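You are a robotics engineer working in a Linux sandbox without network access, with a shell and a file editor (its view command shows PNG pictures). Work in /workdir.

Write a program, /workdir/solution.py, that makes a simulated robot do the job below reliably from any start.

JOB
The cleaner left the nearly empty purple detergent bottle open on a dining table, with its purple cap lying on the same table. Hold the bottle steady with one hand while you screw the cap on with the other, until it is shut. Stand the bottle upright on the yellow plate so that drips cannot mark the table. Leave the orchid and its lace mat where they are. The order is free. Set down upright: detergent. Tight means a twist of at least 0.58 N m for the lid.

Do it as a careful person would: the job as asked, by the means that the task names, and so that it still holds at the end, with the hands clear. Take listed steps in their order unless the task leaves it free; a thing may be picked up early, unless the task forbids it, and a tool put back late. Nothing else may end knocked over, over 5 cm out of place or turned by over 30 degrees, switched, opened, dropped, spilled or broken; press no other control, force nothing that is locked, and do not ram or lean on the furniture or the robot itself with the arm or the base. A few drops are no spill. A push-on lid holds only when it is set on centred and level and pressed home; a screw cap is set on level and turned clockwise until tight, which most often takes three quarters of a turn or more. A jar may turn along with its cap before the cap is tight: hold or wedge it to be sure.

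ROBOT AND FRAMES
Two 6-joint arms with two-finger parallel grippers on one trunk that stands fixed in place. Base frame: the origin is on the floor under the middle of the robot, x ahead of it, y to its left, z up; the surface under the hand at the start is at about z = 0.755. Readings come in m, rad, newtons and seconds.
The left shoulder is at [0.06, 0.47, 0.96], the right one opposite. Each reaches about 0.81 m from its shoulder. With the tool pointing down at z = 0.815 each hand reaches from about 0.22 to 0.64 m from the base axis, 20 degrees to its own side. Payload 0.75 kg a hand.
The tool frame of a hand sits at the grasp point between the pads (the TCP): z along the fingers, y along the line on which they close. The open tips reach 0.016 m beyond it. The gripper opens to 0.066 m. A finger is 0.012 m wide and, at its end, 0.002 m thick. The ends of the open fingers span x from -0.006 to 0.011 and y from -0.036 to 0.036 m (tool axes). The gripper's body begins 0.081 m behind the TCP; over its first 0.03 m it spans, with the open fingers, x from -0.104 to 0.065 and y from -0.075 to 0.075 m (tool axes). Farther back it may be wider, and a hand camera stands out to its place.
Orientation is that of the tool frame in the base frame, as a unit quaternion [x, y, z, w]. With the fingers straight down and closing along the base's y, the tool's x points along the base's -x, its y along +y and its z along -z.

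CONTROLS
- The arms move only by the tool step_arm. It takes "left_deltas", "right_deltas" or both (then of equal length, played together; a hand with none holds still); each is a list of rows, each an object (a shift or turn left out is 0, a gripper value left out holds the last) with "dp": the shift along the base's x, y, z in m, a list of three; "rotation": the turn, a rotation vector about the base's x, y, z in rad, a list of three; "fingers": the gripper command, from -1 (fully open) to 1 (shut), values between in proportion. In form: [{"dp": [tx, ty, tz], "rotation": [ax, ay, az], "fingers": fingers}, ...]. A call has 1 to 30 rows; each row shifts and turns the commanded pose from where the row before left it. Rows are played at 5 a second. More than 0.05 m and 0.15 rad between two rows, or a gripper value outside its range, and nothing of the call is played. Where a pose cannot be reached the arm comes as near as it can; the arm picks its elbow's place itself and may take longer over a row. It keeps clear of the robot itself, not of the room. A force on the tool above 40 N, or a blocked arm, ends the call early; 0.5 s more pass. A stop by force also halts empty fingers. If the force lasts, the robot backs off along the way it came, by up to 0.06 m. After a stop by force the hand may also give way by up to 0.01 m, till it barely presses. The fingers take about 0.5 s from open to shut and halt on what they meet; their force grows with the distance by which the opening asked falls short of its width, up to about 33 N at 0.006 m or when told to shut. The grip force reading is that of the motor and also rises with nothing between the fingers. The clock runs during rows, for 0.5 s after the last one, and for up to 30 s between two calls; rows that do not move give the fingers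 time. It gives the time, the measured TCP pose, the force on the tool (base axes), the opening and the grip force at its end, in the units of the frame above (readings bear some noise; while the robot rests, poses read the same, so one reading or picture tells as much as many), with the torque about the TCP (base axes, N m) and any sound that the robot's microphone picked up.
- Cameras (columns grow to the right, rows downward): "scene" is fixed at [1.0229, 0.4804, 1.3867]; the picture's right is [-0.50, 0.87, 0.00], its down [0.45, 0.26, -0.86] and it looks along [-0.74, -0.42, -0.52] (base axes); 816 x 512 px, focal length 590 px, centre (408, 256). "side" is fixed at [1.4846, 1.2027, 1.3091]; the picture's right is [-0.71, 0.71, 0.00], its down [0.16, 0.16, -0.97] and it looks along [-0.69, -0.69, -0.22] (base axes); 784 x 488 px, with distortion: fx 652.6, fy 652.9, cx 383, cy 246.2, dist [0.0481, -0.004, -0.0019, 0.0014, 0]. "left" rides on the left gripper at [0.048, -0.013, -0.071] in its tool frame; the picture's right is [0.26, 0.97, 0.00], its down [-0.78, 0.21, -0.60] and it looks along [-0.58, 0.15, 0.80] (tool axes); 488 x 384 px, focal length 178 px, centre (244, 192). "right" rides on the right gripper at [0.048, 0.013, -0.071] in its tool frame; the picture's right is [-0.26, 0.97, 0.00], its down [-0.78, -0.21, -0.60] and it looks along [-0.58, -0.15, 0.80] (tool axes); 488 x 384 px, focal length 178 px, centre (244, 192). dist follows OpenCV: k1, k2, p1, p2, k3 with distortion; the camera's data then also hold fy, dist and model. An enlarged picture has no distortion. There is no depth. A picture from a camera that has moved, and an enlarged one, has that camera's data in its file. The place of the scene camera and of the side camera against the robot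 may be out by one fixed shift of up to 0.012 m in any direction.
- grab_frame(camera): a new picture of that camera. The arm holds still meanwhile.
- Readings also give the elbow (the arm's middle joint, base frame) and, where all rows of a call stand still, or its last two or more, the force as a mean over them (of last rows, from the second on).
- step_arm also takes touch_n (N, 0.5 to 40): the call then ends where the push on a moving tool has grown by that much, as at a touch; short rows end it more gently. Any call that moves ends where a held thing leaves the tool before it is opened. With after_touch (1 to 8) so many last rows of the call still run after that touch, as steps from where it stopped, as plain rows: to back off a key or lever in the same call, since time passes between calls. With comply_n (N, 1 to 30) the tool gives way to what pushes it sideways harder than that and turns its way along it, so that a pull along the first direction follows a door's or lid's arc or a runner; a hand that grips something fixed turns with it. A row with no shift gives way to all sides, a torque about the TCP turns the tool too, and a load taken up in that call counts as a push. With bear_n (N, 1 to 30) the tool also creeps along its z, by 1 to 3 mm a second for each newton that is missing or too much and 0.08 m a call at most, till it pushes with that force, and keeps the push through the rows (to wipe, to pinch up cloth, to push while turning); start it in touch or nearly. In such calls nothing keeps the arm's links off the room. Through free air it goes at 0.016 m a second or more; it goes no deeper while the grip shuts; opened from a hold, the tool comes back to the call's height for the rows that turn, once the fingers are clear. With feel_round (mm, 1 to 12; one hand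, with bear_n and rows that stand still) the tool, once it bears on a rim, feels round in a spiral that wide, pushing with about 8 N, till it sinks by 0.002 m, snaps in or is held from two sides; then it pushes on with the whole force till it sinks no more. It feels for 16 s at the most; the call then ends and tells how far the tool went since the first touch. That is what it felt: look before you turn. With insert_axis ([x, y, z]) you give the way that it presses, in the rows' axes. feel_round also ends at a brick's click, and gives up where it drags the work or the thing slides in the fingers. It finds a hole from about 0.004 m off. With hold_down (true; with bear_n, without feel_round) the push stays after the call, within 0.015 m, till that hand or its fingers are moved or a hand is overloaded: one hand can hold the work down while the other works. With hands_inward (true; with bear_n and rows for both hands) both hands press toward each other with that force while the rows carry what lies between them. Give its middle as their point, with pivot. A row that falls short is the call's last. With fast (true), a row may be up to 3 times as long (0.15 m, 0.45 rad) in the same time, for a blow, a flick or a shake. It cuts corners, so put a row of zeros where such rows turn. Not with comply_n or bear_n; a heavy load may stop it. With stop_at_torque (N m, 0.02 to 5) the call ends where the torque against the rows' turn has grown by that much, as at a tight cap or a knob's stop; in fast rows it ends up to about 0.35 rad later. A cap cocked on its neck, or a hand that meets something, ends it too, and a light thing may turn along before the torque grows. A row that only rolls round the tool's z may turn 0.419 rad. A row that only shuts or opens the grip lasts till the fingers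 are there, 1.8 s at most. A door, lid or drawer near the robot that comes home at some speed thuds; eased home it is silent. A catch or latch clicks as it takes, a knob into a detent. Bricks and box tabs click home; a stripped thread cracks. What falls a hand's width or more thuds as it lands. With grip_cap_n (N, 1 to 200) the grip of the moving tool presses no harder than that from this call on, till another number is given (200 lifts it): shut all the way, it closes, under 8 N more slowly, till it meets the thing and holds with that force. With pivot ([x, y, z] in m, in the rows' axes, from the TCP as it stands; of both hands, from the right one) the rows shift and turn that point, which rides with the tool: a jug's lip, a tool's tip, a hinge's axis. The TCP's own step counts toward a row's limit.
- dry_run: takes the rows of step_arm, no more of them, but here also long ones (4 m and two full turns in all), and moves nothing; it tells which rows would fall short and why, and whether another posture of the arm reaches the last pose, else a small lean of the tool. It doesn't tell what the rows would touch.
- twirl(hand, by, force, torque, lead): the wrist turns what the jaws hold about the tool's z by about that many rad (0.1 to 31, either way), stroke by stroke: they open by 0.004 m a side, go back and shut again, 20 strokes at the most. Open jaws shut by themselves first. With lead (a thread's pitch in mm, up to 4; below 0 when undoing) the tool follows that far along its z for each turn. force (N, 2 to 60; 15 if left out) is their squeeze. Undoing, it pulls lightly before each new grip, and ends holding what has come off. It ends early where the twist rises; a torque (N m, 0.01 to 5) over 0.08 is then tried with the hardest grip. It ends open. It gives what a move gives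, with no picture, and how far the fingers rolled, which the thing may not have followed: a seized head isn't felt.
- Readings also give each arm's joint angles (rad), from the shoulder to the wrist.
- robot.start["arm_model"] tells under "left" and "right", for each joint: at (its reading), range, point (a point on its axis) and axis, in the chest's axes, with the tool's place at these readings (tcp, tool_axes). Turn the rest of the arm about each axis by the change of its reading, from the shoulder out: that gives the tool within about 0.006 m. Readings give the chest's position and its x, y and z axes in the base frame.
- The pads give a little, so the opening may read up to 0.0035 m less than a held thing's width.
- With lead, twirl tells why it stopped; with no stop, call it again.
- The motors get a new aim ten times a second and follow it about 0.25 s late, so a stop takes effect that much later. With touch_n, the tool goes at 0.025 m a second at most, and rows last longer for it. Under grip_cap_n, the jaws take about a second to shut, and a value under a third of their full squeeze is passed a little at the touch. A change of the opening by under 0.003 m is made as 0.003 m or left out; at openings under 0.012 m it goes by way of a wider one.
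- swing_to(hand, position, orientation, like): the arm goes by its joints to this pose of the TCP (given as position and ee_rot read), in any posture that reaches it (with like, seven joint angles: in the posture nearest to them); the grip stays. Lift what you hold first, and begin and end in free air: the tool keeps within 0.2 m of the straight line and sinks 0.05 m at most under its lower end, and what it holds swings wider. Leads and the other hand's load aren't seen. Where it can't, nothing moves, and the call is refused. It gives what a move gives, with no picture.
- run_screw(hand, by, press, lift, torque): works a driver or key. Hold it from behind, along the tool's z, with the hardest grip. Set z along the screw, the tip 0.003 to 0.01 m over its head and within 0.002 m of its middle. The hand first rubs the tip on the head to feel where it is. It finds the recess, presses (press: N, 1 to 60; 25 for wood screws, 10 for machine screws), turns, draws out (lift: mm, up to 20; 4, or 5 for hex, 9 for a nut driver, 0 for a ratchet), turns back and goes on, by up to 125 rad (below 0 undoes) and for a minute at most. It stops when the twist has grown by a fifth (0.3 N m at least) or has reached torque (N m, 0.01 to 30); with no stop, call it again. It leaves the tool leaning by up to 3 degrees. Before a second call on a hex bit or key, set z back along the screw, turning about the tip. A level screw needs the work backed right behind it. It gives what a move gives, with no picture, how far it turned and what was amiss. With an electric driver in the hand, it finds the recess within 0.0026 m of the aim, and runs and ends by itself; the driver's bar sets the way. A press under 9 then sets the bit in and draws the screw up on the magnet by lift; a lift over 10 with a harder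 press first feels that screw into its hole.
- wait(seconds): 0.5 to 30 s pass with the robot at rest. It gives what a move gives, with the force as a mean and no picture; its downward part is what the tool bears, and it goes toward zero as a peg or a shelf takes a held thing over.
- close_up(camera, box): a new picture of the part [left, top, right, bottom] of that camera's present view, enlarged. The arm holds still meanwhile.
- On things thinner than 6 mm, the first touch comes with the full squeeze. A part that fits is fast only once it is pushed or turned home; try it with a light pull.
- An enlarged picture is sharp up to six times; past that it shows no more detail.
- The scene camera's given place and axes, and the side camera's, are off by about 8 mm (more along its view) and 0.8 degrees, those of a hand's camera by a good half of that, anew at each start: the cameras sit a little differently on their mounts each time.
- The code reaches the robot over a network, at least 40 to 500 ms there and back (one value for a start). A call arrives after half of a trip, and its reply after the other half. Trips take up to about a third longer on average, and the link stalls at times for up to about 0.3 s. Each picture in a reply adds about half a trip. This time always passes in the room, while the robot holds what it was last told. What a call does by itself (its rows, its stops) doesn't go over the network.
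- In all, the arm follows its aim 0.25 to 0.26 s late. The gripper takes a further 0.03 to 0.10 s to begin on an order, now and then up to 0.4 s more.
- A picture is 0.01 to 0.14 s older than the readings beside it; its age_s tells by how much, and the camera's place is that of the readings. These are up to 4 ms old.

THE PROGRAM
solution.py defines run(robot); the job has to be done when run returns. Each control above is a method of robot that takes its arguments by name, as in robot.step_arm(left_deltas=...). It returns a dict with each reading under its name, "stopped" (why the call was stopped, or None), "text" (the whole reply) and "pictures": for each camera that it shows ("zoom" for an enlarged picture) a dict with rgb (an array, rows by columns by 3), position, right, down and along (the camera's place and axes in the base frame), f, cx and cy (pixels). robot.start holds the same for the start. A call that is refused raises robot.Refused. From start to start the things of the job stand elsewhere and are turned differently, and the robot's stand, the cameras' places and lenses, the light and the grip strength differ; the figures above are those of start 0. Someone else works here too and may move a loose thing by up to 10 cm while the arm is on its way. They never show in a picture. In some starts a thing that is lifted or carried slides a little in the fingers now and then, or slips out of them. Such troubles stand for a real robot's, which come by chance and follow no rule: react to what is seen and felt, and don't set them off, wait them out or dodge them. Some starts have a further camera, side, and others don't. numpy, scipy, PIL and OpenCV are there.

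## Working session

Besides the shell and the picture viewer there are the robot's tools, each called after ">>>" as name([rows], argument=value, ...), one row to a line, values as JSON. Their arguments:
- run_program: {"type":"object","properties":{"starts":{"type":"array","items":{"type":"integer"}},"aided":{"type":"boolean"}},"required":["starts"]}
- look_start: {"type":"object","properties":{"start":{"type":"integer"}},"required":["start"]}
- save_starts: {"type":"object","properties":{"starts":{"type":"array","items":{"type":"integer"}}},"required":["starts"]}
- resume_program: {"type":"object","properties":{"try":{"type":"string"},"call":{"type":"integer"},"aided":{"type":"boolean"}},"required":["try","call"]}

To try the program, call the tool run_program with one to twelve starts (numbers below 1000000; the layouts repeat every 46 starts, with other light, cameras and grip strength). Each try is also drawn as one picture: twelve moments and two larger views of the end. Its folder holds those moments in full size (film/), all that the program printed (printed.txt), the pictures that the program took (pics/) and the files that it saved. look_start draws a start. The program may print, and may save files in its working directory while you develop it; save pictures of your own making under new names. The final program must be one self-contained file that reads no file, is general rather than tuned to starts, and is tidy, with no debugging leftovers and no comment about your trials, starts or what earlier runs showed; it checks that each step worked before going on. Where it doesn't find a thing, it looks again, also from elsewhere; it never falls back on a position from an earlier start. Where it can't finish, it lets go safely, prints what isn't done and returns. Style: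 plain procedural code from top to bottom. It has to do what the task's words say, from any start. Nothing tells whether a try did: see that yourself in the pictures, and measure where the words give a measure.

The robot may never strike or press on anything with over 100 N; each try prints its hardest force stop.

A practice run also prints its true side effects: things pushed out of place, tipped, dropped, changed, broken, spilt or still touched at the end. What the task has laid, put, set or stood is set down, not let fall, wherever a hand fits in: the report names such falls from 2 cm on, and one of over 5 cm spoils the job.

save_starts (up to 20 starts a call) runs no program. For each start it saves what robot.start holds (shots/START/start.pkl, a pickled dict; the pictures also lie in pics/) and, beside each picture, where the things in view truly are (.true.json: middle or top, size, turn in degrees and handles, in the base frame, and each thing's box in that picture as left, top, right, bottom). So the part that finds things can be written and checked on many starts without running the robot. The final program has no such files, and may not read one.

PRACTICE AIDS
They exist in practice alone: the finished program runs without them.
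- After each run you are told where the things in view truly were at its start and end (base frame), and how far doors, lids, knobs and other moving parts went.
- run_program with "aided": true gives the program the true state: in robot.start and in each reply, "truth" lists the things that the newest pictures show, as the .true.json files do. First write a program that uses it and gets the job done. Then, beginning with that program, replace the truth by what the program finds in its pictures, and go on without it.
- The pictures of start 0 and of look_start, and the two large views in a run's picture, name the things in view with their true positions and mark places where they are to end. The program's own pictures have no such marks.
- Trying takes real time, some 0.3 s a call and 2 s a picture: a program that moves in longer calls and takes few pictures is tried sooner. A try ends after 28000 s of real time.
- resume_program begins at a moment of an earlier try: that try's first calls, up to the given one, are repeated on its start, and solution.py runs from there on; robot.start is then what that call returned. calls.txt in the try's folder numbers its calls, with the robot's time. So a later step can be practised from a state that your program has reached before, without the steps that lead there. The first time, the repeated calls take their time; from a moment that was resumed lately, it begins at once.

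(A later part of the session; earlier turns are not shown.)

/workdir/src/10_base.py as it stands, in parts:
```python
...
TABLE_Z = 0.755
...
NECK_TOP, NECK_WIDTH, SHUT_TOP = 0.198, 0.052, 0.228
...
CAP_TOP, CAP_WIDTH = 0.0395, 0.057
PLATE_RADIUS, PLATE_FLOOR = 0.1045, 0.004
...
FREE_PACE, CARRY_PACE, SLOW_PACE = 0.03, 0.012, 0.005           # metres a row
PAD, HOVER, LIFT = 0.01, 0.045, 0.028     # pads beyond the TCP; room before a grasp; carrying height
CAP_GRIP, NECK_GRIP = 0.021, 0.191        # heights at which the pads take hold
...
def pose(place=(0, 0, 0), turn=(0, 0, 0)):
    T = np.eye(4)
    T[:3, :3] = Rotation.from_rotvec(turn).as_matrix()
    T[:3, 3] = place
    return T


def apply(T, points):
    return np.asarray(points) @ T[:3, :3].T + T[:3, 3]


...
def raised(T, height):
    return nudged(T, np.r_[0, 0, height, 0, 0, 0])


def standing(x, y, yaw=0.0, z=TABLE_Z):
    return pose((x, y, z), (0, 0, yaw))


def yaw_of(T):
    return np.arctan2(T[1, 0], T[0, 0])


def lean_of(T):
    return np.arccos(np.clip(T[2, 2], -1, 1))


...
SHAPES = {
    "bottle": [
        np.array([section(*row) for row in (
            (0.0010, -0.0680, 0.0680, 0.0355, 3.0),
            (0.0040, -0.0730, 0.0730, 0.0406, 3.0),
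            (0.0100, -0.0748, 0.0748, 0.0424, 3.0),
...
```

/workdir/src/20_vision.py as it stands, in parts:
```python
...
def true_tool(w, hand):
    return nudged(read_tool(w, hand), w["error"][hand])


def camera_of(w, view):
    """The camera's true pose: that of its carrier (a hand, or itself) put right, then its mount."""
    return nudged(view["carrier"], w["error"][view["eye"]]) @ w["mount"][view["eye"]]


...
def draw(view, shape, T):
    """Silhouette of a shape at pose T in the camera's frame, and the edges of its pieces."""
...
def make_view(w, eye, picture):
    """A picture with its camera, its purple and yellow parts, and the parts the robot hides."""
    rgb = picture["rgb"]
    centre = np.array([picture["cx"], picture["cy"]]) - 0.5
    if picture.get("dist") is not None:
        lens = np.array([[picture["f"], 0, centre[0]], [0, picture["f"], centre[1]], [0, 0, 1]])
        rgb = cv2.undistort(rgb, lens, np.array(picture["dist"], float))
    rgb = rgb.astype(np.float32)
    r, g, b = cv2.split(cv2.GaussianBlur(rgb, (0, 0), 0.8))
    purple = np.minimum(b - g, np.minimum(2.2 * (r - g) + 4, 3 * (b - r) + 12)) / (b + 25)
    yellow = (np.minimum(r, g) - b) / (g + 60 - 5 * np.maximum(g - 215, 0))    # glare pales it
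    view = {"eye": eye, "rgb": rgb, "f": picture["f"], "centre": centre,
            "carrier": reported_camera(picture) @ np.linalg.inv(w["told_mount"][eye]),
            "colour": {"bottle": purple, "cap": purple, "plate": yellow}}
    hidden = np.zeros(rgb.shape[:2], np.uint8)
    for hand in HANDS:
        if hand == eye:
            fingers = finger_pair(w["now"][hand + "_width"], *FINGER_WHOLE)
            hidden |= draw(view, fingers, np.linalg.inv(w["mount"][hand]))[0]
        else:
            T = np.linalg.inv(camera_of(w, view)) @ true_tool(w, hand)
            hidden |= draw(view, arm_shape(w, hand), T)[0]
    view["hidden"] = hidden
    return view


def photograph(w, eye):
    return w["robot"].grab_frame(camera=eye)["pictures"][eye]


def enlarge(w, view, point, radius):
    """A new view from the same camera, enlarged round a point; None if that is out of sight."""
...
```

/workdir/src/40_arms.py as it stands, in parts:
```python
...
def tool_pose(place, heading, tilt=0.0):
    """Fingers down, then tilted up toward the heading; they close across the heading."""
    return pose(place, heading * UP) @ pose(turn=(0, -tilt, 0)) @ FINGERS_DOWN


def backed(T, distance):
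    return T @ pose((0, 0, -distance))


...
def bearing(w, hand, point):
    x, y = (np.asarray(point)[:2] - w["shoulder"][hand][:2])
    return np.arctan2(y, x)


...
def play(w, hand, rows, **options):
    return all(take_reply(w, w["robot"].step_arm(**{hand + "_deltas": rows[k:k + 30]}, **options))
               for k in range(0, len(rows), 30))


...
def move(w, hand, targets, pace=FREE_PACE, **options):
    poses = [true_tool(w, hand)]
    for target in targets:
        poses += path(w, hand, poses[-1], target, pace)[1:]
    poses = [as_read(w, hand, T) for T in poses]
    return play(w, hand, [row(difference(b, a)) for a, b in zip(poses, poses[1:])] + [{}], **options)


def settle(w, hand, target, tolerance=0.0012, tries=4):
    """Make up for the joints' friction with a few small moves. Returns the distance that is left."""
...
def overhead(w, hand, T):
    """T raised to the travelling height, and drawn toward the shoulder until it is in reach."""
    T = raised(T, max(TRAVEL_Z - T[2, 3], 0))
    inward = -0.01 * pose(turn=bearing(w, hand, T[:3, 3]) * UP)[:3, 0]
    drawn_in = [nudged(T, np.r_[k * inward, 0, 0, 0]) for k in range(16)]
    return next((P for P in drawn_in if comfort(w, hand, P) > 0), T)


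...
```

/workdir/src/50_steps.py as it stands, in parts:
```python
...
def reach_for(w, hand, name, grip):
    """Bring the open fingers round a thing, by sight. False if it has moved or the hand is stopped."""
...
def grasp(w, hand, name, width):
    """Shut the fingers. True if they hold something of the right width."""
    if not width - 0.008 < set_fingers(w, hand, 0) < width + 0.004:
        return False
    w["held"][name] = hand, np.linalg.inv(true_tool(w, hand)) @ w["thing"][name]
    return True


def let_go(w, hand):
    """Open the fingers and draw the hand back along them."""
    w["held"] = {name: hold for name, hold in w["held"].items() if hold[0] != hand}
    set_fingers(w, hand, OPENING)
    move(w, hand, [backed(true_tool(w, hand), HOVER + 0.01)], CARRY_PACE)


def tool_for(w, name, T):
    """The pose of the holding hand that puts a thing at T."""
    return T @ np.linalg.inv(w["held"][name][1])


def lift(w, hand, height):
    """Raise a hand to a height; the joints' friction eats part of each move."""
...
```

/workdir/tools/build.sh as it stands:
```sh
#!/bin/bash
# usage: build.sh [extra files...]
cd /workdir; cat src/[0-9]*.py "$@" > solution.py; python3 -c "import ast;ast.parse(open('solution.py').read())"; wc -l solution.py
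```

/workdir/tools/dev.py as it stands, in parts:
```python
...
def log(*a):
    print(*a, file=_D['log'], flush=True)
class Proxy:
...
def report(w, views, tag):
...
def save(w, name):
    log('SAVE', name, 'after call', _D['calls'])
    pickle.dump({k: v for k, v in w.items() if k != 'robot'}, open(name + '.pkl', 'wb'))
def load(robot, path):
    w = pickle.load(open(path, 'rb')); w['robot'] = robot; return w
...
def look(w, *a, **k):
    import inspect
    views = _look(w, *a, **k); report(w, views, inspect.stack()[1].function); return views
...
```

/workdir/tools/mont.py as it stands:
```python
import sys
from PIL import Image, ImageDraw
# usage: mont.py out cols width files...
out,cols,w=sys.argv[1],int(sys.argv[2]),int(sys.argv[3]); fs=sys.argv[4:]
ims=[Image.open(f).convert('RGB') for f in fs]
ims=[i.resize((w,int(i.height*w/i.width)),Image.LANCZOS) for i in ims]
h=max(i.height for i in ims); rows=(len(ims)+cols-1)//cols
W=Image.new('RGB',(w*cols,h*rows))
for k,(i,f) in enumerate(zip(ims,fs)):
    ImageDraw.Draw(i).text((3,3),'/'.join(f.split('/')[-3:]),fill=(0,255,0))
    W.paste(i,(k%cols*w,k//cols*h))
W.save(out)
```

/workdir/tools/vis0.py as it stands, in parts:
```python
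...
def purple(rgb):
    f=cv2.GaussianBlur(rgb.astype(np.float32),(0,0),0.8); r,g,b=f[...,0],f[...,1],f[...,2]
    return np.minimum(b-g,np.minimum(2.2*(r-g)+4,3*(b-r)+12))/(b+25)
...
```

View /tmp/m.png

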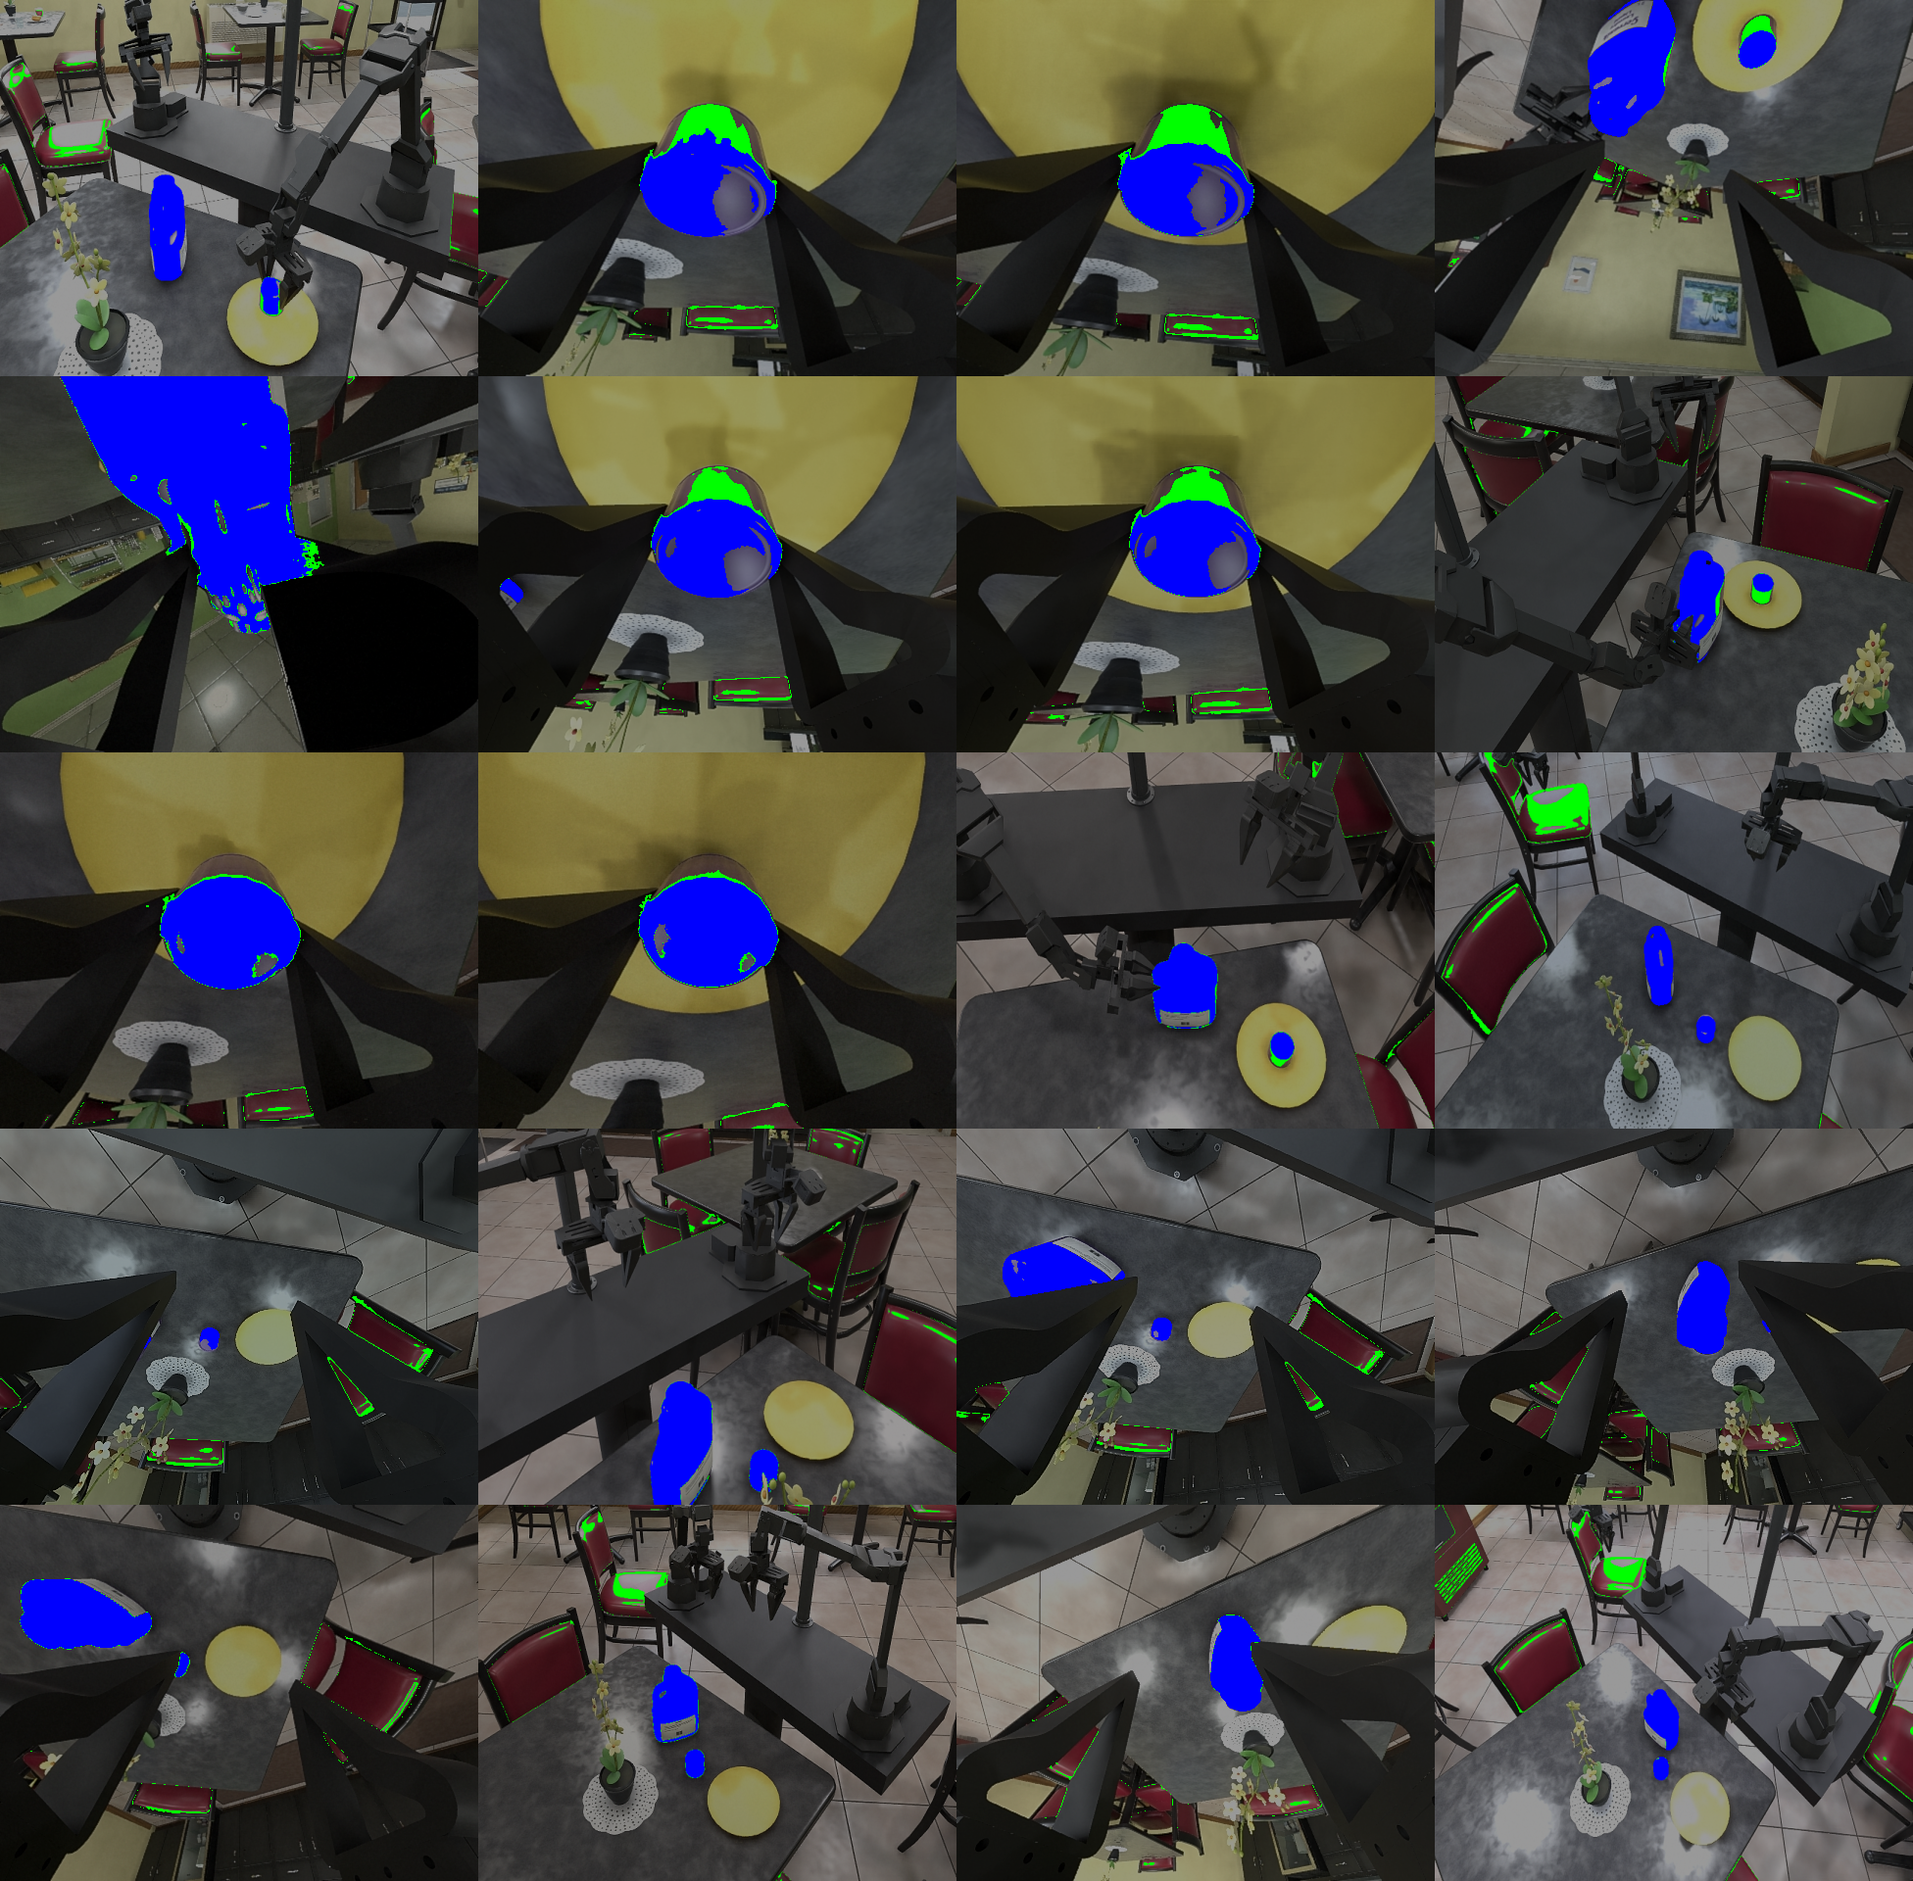

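```bash
cd /workdir; python3 - <<'E'
p='/workdir/src/20_vision.py'; s=open(p).read()
s=s.replace('''    view["hidden"] = hidden
    return view
''','''    view["hidden"] = hidden
    if "plate" in w["thing"]:                   # over the plate, purple mirrors it and looks brown
        disc = draw(view, SHAPES["plate"], np.linalg.inv(camera_of(w, view)) @ w["thing"]["plate"])[0]
        spots, disc = cv2.findNonZero(disc & (yellow > 0.18)), np.zeros_like(disc)
        if spots is not None:
            cv2.fillConvexPoly(disc, cv2.convexHull(spots), 1)
        purple[(disc > hidden) & (yellow < 0.2) & (g < 0.9 * r)] = 0.3
    return view
''')
open(p,'w').write(s)
p='/workdir/src/50_steps.py'; s=open(p).read()
s=s.replace('''        look(w)
    let_go(w, hand)
    look(w)
''','''        w["thing"][name] = standing(*w["thing"][name][:2, 3], yaw_of(w["thing"][name]), goal[2, 3])
    let_go(w, hand)
    look(w)
''').replace('''    w["held"] = {name: hold''','''    w["held"] = {name: hold''')
open(p,'w').write(s)
E
cat > /tmp/exp.py <<'E'
def rel(w):
    d = np.linalg.inv(w['thing']['bottle']) @ w['thing']['cap']
    g = w['held']['cap'][1] if 'cap' in w['held'] else np.eye(4)
    log('   REL cap in bottle', d[:3, 3] * 1000, 'lean %.1f' % np.degrees(lean_of(d)), 'cap in hand', g[:3, 3] * 1000, np.degrees(g[:2, 2]))
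def zoom(w, views):
    neck = apply(w['thing']['bottle'], (0, 0, NECK_TOP + .01))
    z = [enlarge(w, v, neck, .06) for v in views]
    report(w, [v for v in z if v], 'zoom')
def run(robot):
    robot = Proxy(robot)
    w = load(robot, '/workdir/runs/006_start%d/held.pkl' % S)
    c = w['thing']['cap']; w['thing']['cap'] = standing(*c[:2, 3], 0, TABLE_Z + PLATE_FLOOR)
    look(w)
    B = w['thing']['bottle']; c = w['thing']['cap']
    head = bearing(w, 'left', B[:3, 3])
    grip = np.linalg.inv(c) @ backed(tool_pose(apply(c, (0, 0, CAP_GRIP)), head), PAD)
    log('reach', reach_for(w, 'left', 'cap', grip), grasp(w, 'left', 'cap', CAP_WIDTH))
    lift(w, 'left', true_tool(w, 'left')[2, 3] + LIFT); look(w); rel(w)
    def over(h):
        B = w['thing']['bottle']
        return tool_for(w, 'cap', B @ pose((0, 0, NECK_TOP + h), (0, 0, yaw_of(w['thing']['cap']) - yaw_of(B))))
    t = true_tool(w, 'left'); top = over(.025)
    move(w, 'left', [overhead(w, 'left', raised(t, top[2, 3] - t[2, 3])), top], CARRY_PACE)
    v = look(w); rel(w)
    settle(w, 'left', over(.015)); v = look(w); rel(w); zoom(w, v)
    settle(w, 'left', over(.005)); v = look(w); rel(w); zoom(w, v)
    save(w, 'over')
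S = 0
E
tools/build.sh tools/dev.py /tmp/exp.py; tail -3 runs/006_start0/calls.txt
```

```text
966 solution.py
103 116.5 s grab_frame
104 116.7 s grab_frame
105 116.9 s grab_frame
```

>>> resume_program(try="006_start0", call=105, aided=true)

```text
start 0: the program ran to its end; ended at 162 s after 47 calls; force stops 2, the hardest at 40 N; side effects: laundry soap/cap is still touched; laundry soap is still touched; picture: runs/007_start0/film.png
truly, at the start (base frame, m): laundry detergent middle [0.461, -0.048, 0.869], turned 32.0 degrees; waffle plate middle [0.481, 0.269, 0.762], turned -135.0 degrees; lid middle [0.516, 0.092, 0.775], turned -135.0 degrees
truly, at the end (base frame, m): laundry detergent middle [0.371, 0.093, 0.869], turned -96.0 degrees; waffle plate middle [0.48, 0.269, 0.762], turned -135.0 degrees; lid middle [0.375, 0.094, 1.003], turned -140.0 degrees; artificial orchid middle [0.725, -0.023, 0.913], turned -105.0 degrees; plastic lace doily middle [0.735, 0.014, 0.755], turned -115.0 degrees
```

```bash
cd /workdir; cut -c1-330 runs/007_start0/dev.txt | grep -v '^      plate'; ls runs/007_start0
```

```text
LOOK 1 run seen ['bottle', 'cap', 'plate'] sighted ['left', 'right', 'scene'] held ['bottle'] ('s', ['153:0.79', '285:0.99', '98:0.83']) ('l', ['130:0.75', '173:1.00', '98:0.92']) ('r', ['90:0.99', '14:0.21', '0:0.00'])
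     err ('l', array([ 4.3,  4.7,  1.9, -2.2,  0.9,  0.3])) ('r', array([13.6,  1.4, 16.9,  5.5,  2.8, -1.8]))
      bottle [372.5  91.6 755.7] yaw -97 lean 0.8 | true [373.  91. 869.] off [1.  1.2 0.6] yaw -97.0 tilt 0 [0.755, 0.983]
      cap [483.  269.9 759.2] yaw 0 lean 0.0 | true [481. 269. 779.] off [2.  0.9 0.2] yaw -140.0 tilt 0 [0.759, 0.799]
   #4 step_arm left 11 [ 160.4   -2.4 -242.4]   t 120.9 p [473.  268.8 834.9] F [-14.7   6.1   1. ] M [-0.25, -0.27, 0.01] w 0.0656 0.0 
   #5 step_arm left 3 [ 4.2 -2.7 -1.3]   t 122.2 p [478.4 267.5 835.3] F [-13.5   8.5   1. ] M [-0.25, -0.32, 0.04] w 0.0656 0.1 
   #6 step_arm left 2 [ 0.2 -1.8 -1.6]   t 123.3 p [478.4 265.6 833.3] F [-11.6   6.7   1.6] M [-0.15, -0.08, 0.03] w 0.0656 0.0 
LOOK 2 reach_for seen ['bottle', 'cap', 'plate'] sighted ['left', 'right', 'scene'] held ['bottle'] ('s', ['78:0.73', '241:1.00', '58:0.91']) ('l', ['61:0.98', '196:1.00', '223:0.95']) ('r', ['91:1.00', '13:0.23', '0:0.00'])
     err ('l', array([ 2.8,  2.2,  1.8, -1.8,  0.6,  0.7])) ('r', array([12.9,  1.6, 17.2,  5.1,  3.1, -2.2]))
      bottle [371.   91.7 756. ] yaw -97 lean 1.6 | true [373.  91. 869.] off [1.  1.7 0.9] yaw -97.0 tilt 0 [0.755, 0.983]
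      cap [483.5 270.2 759.3] yaw 0 lean 0.0 | true [481. 269. 779.] off [2.5 1.2 0.3] yaw -140.0 tilt 0 [0.759, 0.799]
   #10 step_arm left 4 [  1.7   1.8 -10. ]   t 125.8 p [479.3 265.3 825.2] F [-12.7   4.7   4. ] M [0.3, 0.29, -0.02] w 0.0656 0.0 
   #11 step_arm left 3 [ 1.1  2.  -3.9]   t 127.0 p [483.  265.6 823. ] F [ 2.7 -1.8  5.6] M [0.3, 0.34, -0.02] w 0.0656 0.0 
LOOK 3 reach_for seen ['bottle', 'cap', 'plate'] sighted ['left', 'right', 'scene'] held ['bottle'] ('s', ['77:0.73', '224:1.00', '50:0.88']) ('l', ['46:1.00', '186:1.00', '241:0.93']) ('r', ['92:1.00', '13:0.69', '0:0.00'])
     err ('l', array([ 2.7,  1.9,  2. , -1.8,  0.4,  0.3])) ('r', array([12.8,  1.9, 17.1,  5. ,  3.4, -2.3]))
      bottle [370.5  92.1 755.7] yaw -97 lean 1.8 | true [373.  91. 869.] off [1.  2.1 0.6] yaw -97.0 tilt 0 [0.755, 0.983]
      cap [483.4 270.1 759.4] yaw 0 lean 0.0 | true [481. 269. 779.] off [2.4 1.1 0.4] yaw -140.0 tilt 0 [0.759, 0.799]
   #15 step_arm left 3 [-1.8  2.  -5.7]   t 129.3 p [481.7 266.5 817.6] F [ 2.5 -1.6  5. ] M [0.29, 0.32, -0.1] w 0.0656 0.1 
   #16 step_arm left 2 [-0.8  1.3 -1.7]   t 130.4 p [480.8 267.8 813.9] F [-5.   2.7  3.2] M [-0.21, -0.35, -0.08] w 0.0656 0.1 
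   #17 step_arm left 7 [ -0.1   0.4 -25.5]   t 132.4 p [478.4 269.3 788.8] F [-2.   0.4  5.9] M [0.2, 0.35, 0.04] w 0.0656 0.0 
   #18 step_arm left 2 [ 1.7 -0.8 -0.3]   t 133.5 p [479.3 270.2 787.2] F [-11.6   5.2   5.5] M [0.28, 0.32, -0.02] w 0.0656 0.1 
   #19 step_arm left 2 [ 1.  -1.5  0.9]   t 134.6 p [481.1 269.4 786.9] F [-5.6  3.   3.9] M [0.05, 0.24, 0.04] w 0.0656 0.0 
   #20 step_arm left 2 [0 0 0] {'grip_cap_n': 200} [1.0] t 135.8 p [481.4 269.2 786.8] F [-0.4  0.3  6.4] M [0.37, 0.47, -0.05] w 0.0568 32.8 
reach True True
   #21 step_arm left 4 [ 0.  0. 28.]   t 137.3 p [474.8 272.6 795.5] F [ 0.1 -1.3 -9.5] M [-0.1, -0.43, -0.06] w 0.0568 32.8 
   #22 step_arm left 3 [ 6.6 -3.4 19.3]   t 138.6 p [481.1 269.4 815. ] F [ 0.2 -0.6 -9.9] M [-0.1, -0.41, -0.06] w 0.0568 32.5 
LOOK 4 run seen ['bottle', 'cap', 'plate'] sighted ['left', 'right', 'scene'] held ['bottle', 'cap'] ('s', ['75:0.73', '209:1.00', '38:0.74']) ('l', ['38:1.00', '153:0.94', '158:0.88']) ('r', ['88:1.00', '13:0.54', '0:0.00'])
     err ('l', array([ 2.4,  2.1,  2. , -1.8,  0.2,  0.2])) ('r', array([12.8,  1.7, 17.2,  4.9,  3.5, -2.4]))
      bottle [370.1  92.8 756.1] yaw -97 lean 2.3 | true [373.  92. 869.] off [1.5 1.9 1. ] yaw -96.0 tilt 0 [0.755, 0.983]
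      cap [483.7 270.3 787.7] yaw 0 lean 0.7 | true [482. 270. 807.] off [1.9 0.5 0.7] yaw -140.0 tilt 0 [0.787, 0.827]
   REL cap in bottle [-189.1   90.7   37.8] lean 1.8 cap in hand [-1.1 -0.7 29.3] [0.1 0.7]
   #26 step_arm left 30 [ -63.7 -107.   201.6]   t 146.2 p [ 428.5  160.3 1035. ] F [-12.7  11.7  -5.7] M [0.02, -0.17, -0.02] w 0.0568 33.1 
   #27 step_arm left 8 [-40.5 -68.1 -10.4]   t 148.5 p [ 386.5   91.5 1026.5] F [-13.3  16.   -7.5] M [-0.24, -0.35, -0.03] w 0.0568 33.2 
LOOK 5 run seen ['bottle', 'cap', 'plate'] sighted ['left', 'right', 'scene'] held ['bottle', 'cap'] ('s', ['149:0.80', '287:0.95', '37:0.78']) ('l', ['215:0.90', '205:0.99', '114:0.64']) ('r', ['90:1.00', '13:0.38', '0:0.00'])
     err ('l', array([ 1.5,  3.2,  2.2, -1.6,  1.2, -0.2])) ('r', array([13.4,  1.2, 17.4,  5.1,  3.2, -2.1]))
      bottle [372.   92.4 756. ] yaw -97 lean 1.5 | true [373.  92. 869.] off [1.6 1.6 1. ] yaw -96.0 tilt 0 [0.755, 0.983]
      cap [388.   93.3 999.2] yaw 0 lean 0.2 | true [ 387.   91. 1018.] off [1.  2.2 1.2] yaw -141.0 tilt 1 [0.998, 1.039]
   REL cap in bottle [  0.4  10.6 243.4] lean 1.7 cap in hand [-1.1 -0.6 29.5] [-0.  -0.8]
   #31 step_arm left 8 [ -7.8   1.3 -22.7]   t 151.8 p [ 383.5   91.  1010.4] F [ 14.3 -14.1  19.4] M [0.51, 0.21, 0.0] w 0.0568 32.9 
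   #32 step_arm left 5 [ -5.5   1.7 -10.6]   t 153.4 p [ 380.1   92.9 1010.5] F [10.5 -8.1 22.3] M [-0.13, -0.21, 0.04] w 0.0568 33.0 
   #33 step_arm left 4 [ -3.    0.3 -10.7]   t 154.9 p [ 378.8   93.4 1010.8] F [ 4.9 -4.9  4.2] M [0.33, 0.1, 0.02] w 0.0568 33.0 STOP stopped in row 4 (left hand): the force on the tool passed its limit at 40 N (the readings are from after the stop); the commanded pose is now the measured one
      TEXT left joints allow a turn about the tool's z of: [2.967, -2.967] | stops so far: 1, the hardest at 40 N | stopped in row 4 (left hand): the force on the tool passed its limit at 40 N (the readings are from after the stop); the commanded pose is now the measured one
LOOK 6 run seen ['bottle', 'cap', 'plate'] sighted ['left', 'right', 'scene'] held ['bottle', 'cap'] ('s', ['139:0.86', '287:0.95', '29:0.59']) ('l', ['222:0.93', '197:0.98', '94:0.79']) ('r', ['91:0.99', '15:0.67', '0:0.00'])
     err ('l', array([ 1.4,  3.2,  1.6, -1.5,  1.2, -0.1])) ('r', array([14. ,  1.4, 17.5,  4.8,  3.7, -2.1]))
      bottle [372.7  92.7 756.5] yaw -96 lean 1.0 | true [372.  93. 869.] off [0.7 1.6 1.5] yaw -96.0 tilt 1 [0.754, 0.984]
      cap [380.3  94.3 982.7] yaw 1 lean 2.5 | true [ 379.   93. 1003.] off [ 1.7  2.1 -0.3] yaw -140.0 tilt 3 [0.981, 1.025]
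   REL cap in bottle [  1.3   7.8 226.3] lean 1.7 cap in hand [-0.9 -0.3 29.8] [-0.4  0.2]
LOOK 7 zoom seen ['bottle', 'cap', 'plate'] sighted ['left', 'right', 'scene'] held ['bottle', 'cap'] ('s', ['210:0.93', '0:0.00', '176:0.91']) ('l', ['330:0.92', '108:1.00', '35:0.26']) ('r', ['0:0.00', '0:0.00', '0:0.00'])
     err ('l', array([ 1.4,  3.2,  1.6, -1.5,  1.2, -0.1])) ('r', array([14. ,  1.4, 17.5,  4.8,  3.7, -2.1]))
      bottle [372.7  92.7 756.5] yaw -96 lean 1.0 | true [372.  93. 869.] off [0.7 1.6 1.5] yaw -96.0 tilt 1 [0.754, 0.984]
      cap [380.3  94.3 982.7] yaw 1 lean 2.5 | true [ 379.   93. 1003.] off [ 1.7  2.1 -0.3] yaw -140.0 tilt 3 [0.981, 1.025]
   #40 step_arm left 6 [ -6.1   0.8 -17.4]   t 158.6 p [ 377.2   93.7 1011. ] F [ 13.9 -13.3  20.4] M [0.07, 0.49, -0.02] w 0.0568 33.2 
   #41 step_arm left 6 [ -4.9   0.6 -17.6]   t 160.5 p [ 374.9   94.3 1011.3] F [-5.2  5.8 -3. ] M [-0.07, -0.25, 0.05] w 0.0568 32.9 STOP stopped in row 6 (left hand): the force on the tool passed its limit at 40 N (the readings are from after the stop); the commanded pose is now the measured one
      TEXT left joints allow a turn about the tool's z of: [2.967, -2.967] | stops so far: 2, the hardest at 40 N | stopped in row 6 (left hand): the force on the tool passed its limit at 40 N (the readings are from after the stop); the commanded pose is now the measured one
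LOOK 8 run seen ['bottle', 'cap', 'plate'] sighted ['left', 'right', 'scene'] held ['bottle', 'cap'] ('s', ['144:0.79', '288:0.96', '32:0.53']) ('l', ['312:0.88', '188:0.99', '101:0.63']) ('r', ['88:0.97', '15:0.73', '0:0.00'])
     err ('l', array([ 0.9,  4.1,  1.2, -1.8,  0.7,  0.3])) ('r', array([13.8,  1.2, 17.4,  5.2,  3.9, -2.3]))
      bottle [371.3  92.7 756.7] yaw -96 lean 1.2 | true [371.  93. 869.] off [0.8 1.9 1.7] yaw -96.0 tilt 1 [0.754, 0.985]
      cap [378.2  95.1 982.4] yaw 1 lean 3.7 | true [ 375.   94. 1003.] off [ 2.7  2.3 -0.6] yaw -140.0 tilt 1 [0.983, 1.024]
   REL cap in bottle [  1.4   6.1 225.7] lean 2.8 cap in hand [-1.3 -0.2 30.3] [-1.7  0.7]
LOOK 9 zoom seen ['bottle', 'cap', 'plate'] sighted ['left', 'right', 'scene'] held ['bottle', 'cap'] ('s', ['212:0.93', '0:0.00', '187:0.81']) ('l', ['363:0.73', '92:1.00', '45:0.31']) ('r', ['0:0.00', '0:0.00', '0:0.00'])
     err ('l', array([ 0.9,  4.1,  1.2, -1.8,  0.7,  0.3])) ('r', array([13.8,  1.2, 17.4,  5.2,  3.9, -2.3]))
      bottle [371.3  92.7 756.7] yaw -96 lean 1.2 | true [371.  93. 869.] off [0.8 1.9 1.7] yaw -96.0 tilt 1 [0.754, 0.985]
      cap [378.2  95.1 982.4] yaw 1 lean 3.7 | true [ 375.   94. 1003.] off [ 2.7  2.3 -0.6] yaw -140.0 tilt 1 [0.983, 1.024]
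SAVE over after call 47
calls.txt
dev.txt
film
film.png
look01.jpg
look02.jpg
look03.jpg
look04.jpg
look05.jpg
look06.jpg
look07.jpg
look08.jpg
look09.jpg
over.pkl
pics
printed.txt
solution.py
```

View /workdir/runs/007_start0/film.png

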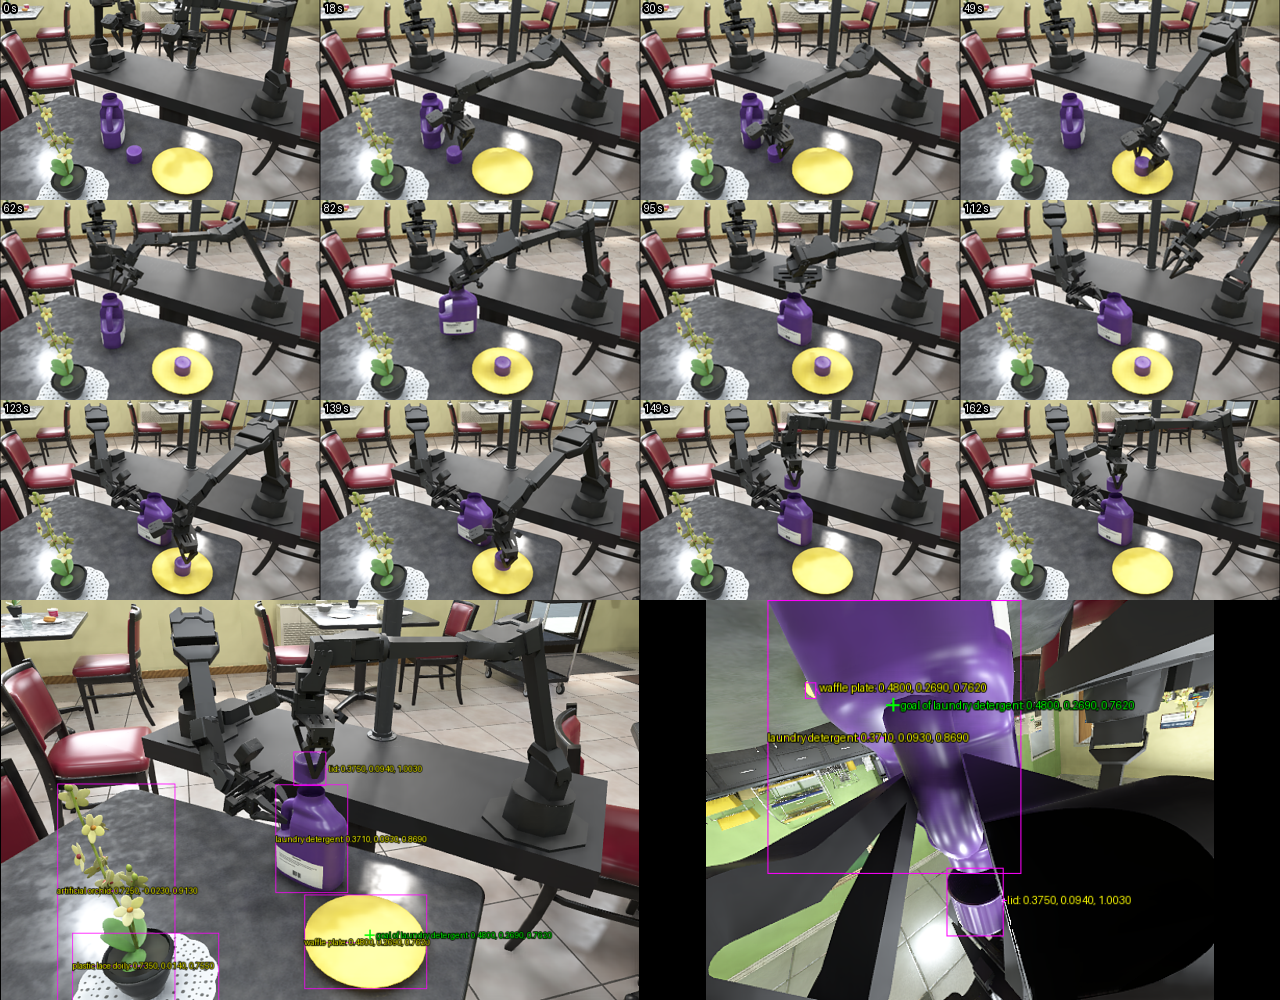

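```bash
cd /workdir; ls runs/007_start0/pics | tail -12; python3 tools/mont.py /tmp/m.png 2 900 $(ls runs/007_start0/pics/*.png | tail -6)
```

```text
168_scene.json
168_scene.png
169_left.json
169_left.png
170_right.json
170_right.png
171_zoom.json
171_zoom.png
172_zoom.json
172_zoom.png
173_zoom.json
173_zoom.png
```

View /tmp/m.png

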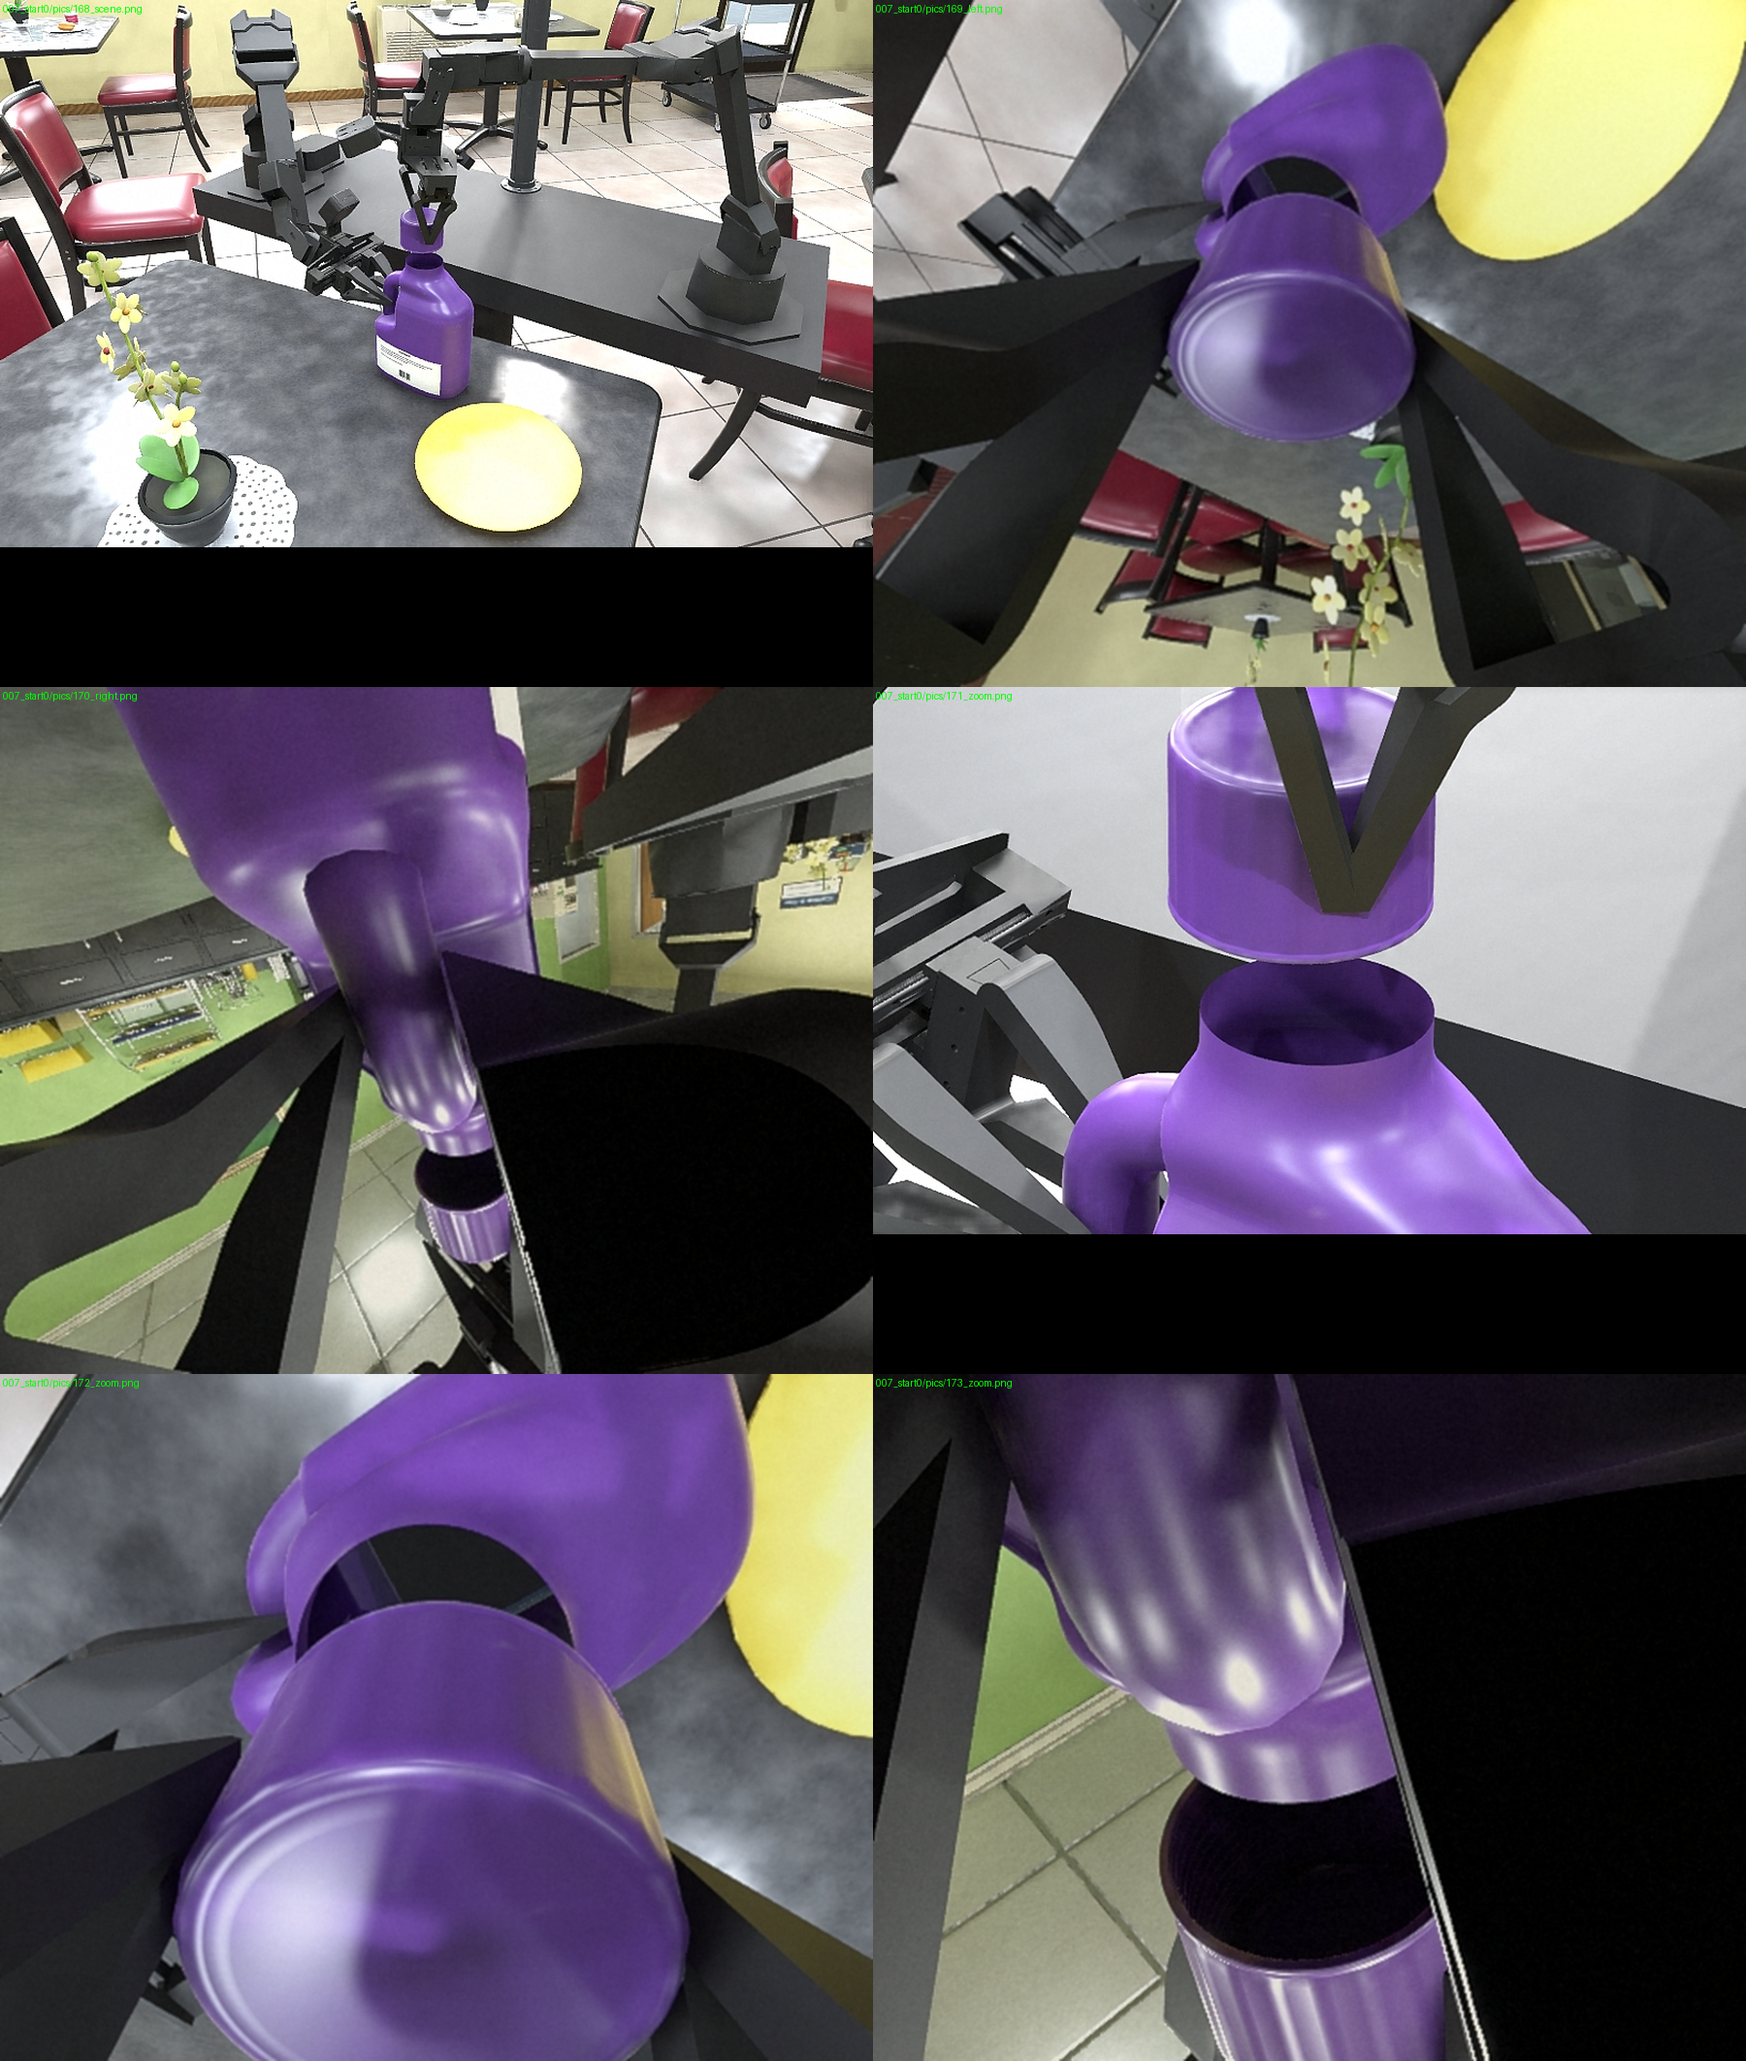

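```bash
cd /workdir; cat > /tmp/exp.py <<'E'
def rel(w):
    d = np.linalg.inv(w['thing']['bottle']) @ w['thing']['cap']
    g = w['held']['cap'][1] if 'cap' in w['held'] else np.eye(4)
    log('   REL cap in bottle', d[:3, 3] * 1000, 'lean %.1f' % np.degrees(lean_of(d)), 'cap in hand', g[:3, 3] * 1000, np.degrees(g[:2, 2]))
def run(robot):
    robot = Proxy(robot)
    w = load(robot, '/workdir/runs/007_start0/over.pkl')
    log(robot.start['text'])
    for k in range(3):
        play(w, 'left', [{}] * 10, bear_n=10, feel_round=5)
        log(w['now']['text'])
        look(w); rel(w)
        if w['thing']['cap'][2, 3] < .96: break
    save(w, 'seated')
E
tools/build.sh tools/dev.py /tmp/exp.py; tail -2 runs/007_start0/calls.txt
```

```text
952 solution.py
151 161.9 s close_up
152 162.2 s close_up
```

>>> resume_program(try="007_start0", call=152, aided=true)

```text
start 0: the program ran to its end; ended at 212 s after 12 calls; force stops 2, the hardest at 40 N; side effects: laundry soap/cap is still touched; laundry soap is still touched; picture: runs/008_start0/film.png
truly, at the start (base frame, m): laundry detergent middle [0.461, -0.048, 0.869], turned 32.0 degrees; waffle plate middle [0.481, 0.269, 0.762], turned -135.0 degrees; lid middle [0.516, 0.092, 0.775], turned -135.0 degrees
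truly, at the end (base frame, m): laundry detergent middle [0.366, 0.096, 0.87], turned -95.0 degrees; waffle plate middle [0.48, 0.269, 0.762], turned -135.0 degrees; lid middle [0.377, 0.081, 0.99], turned -141.0 degrees; artificial orchid middle [0.725, -0.023, 0.913], turned -105.0 degrees; plastic lace doily middle [0.735, 0.014, 0.755], turned -115.0 degrees
```

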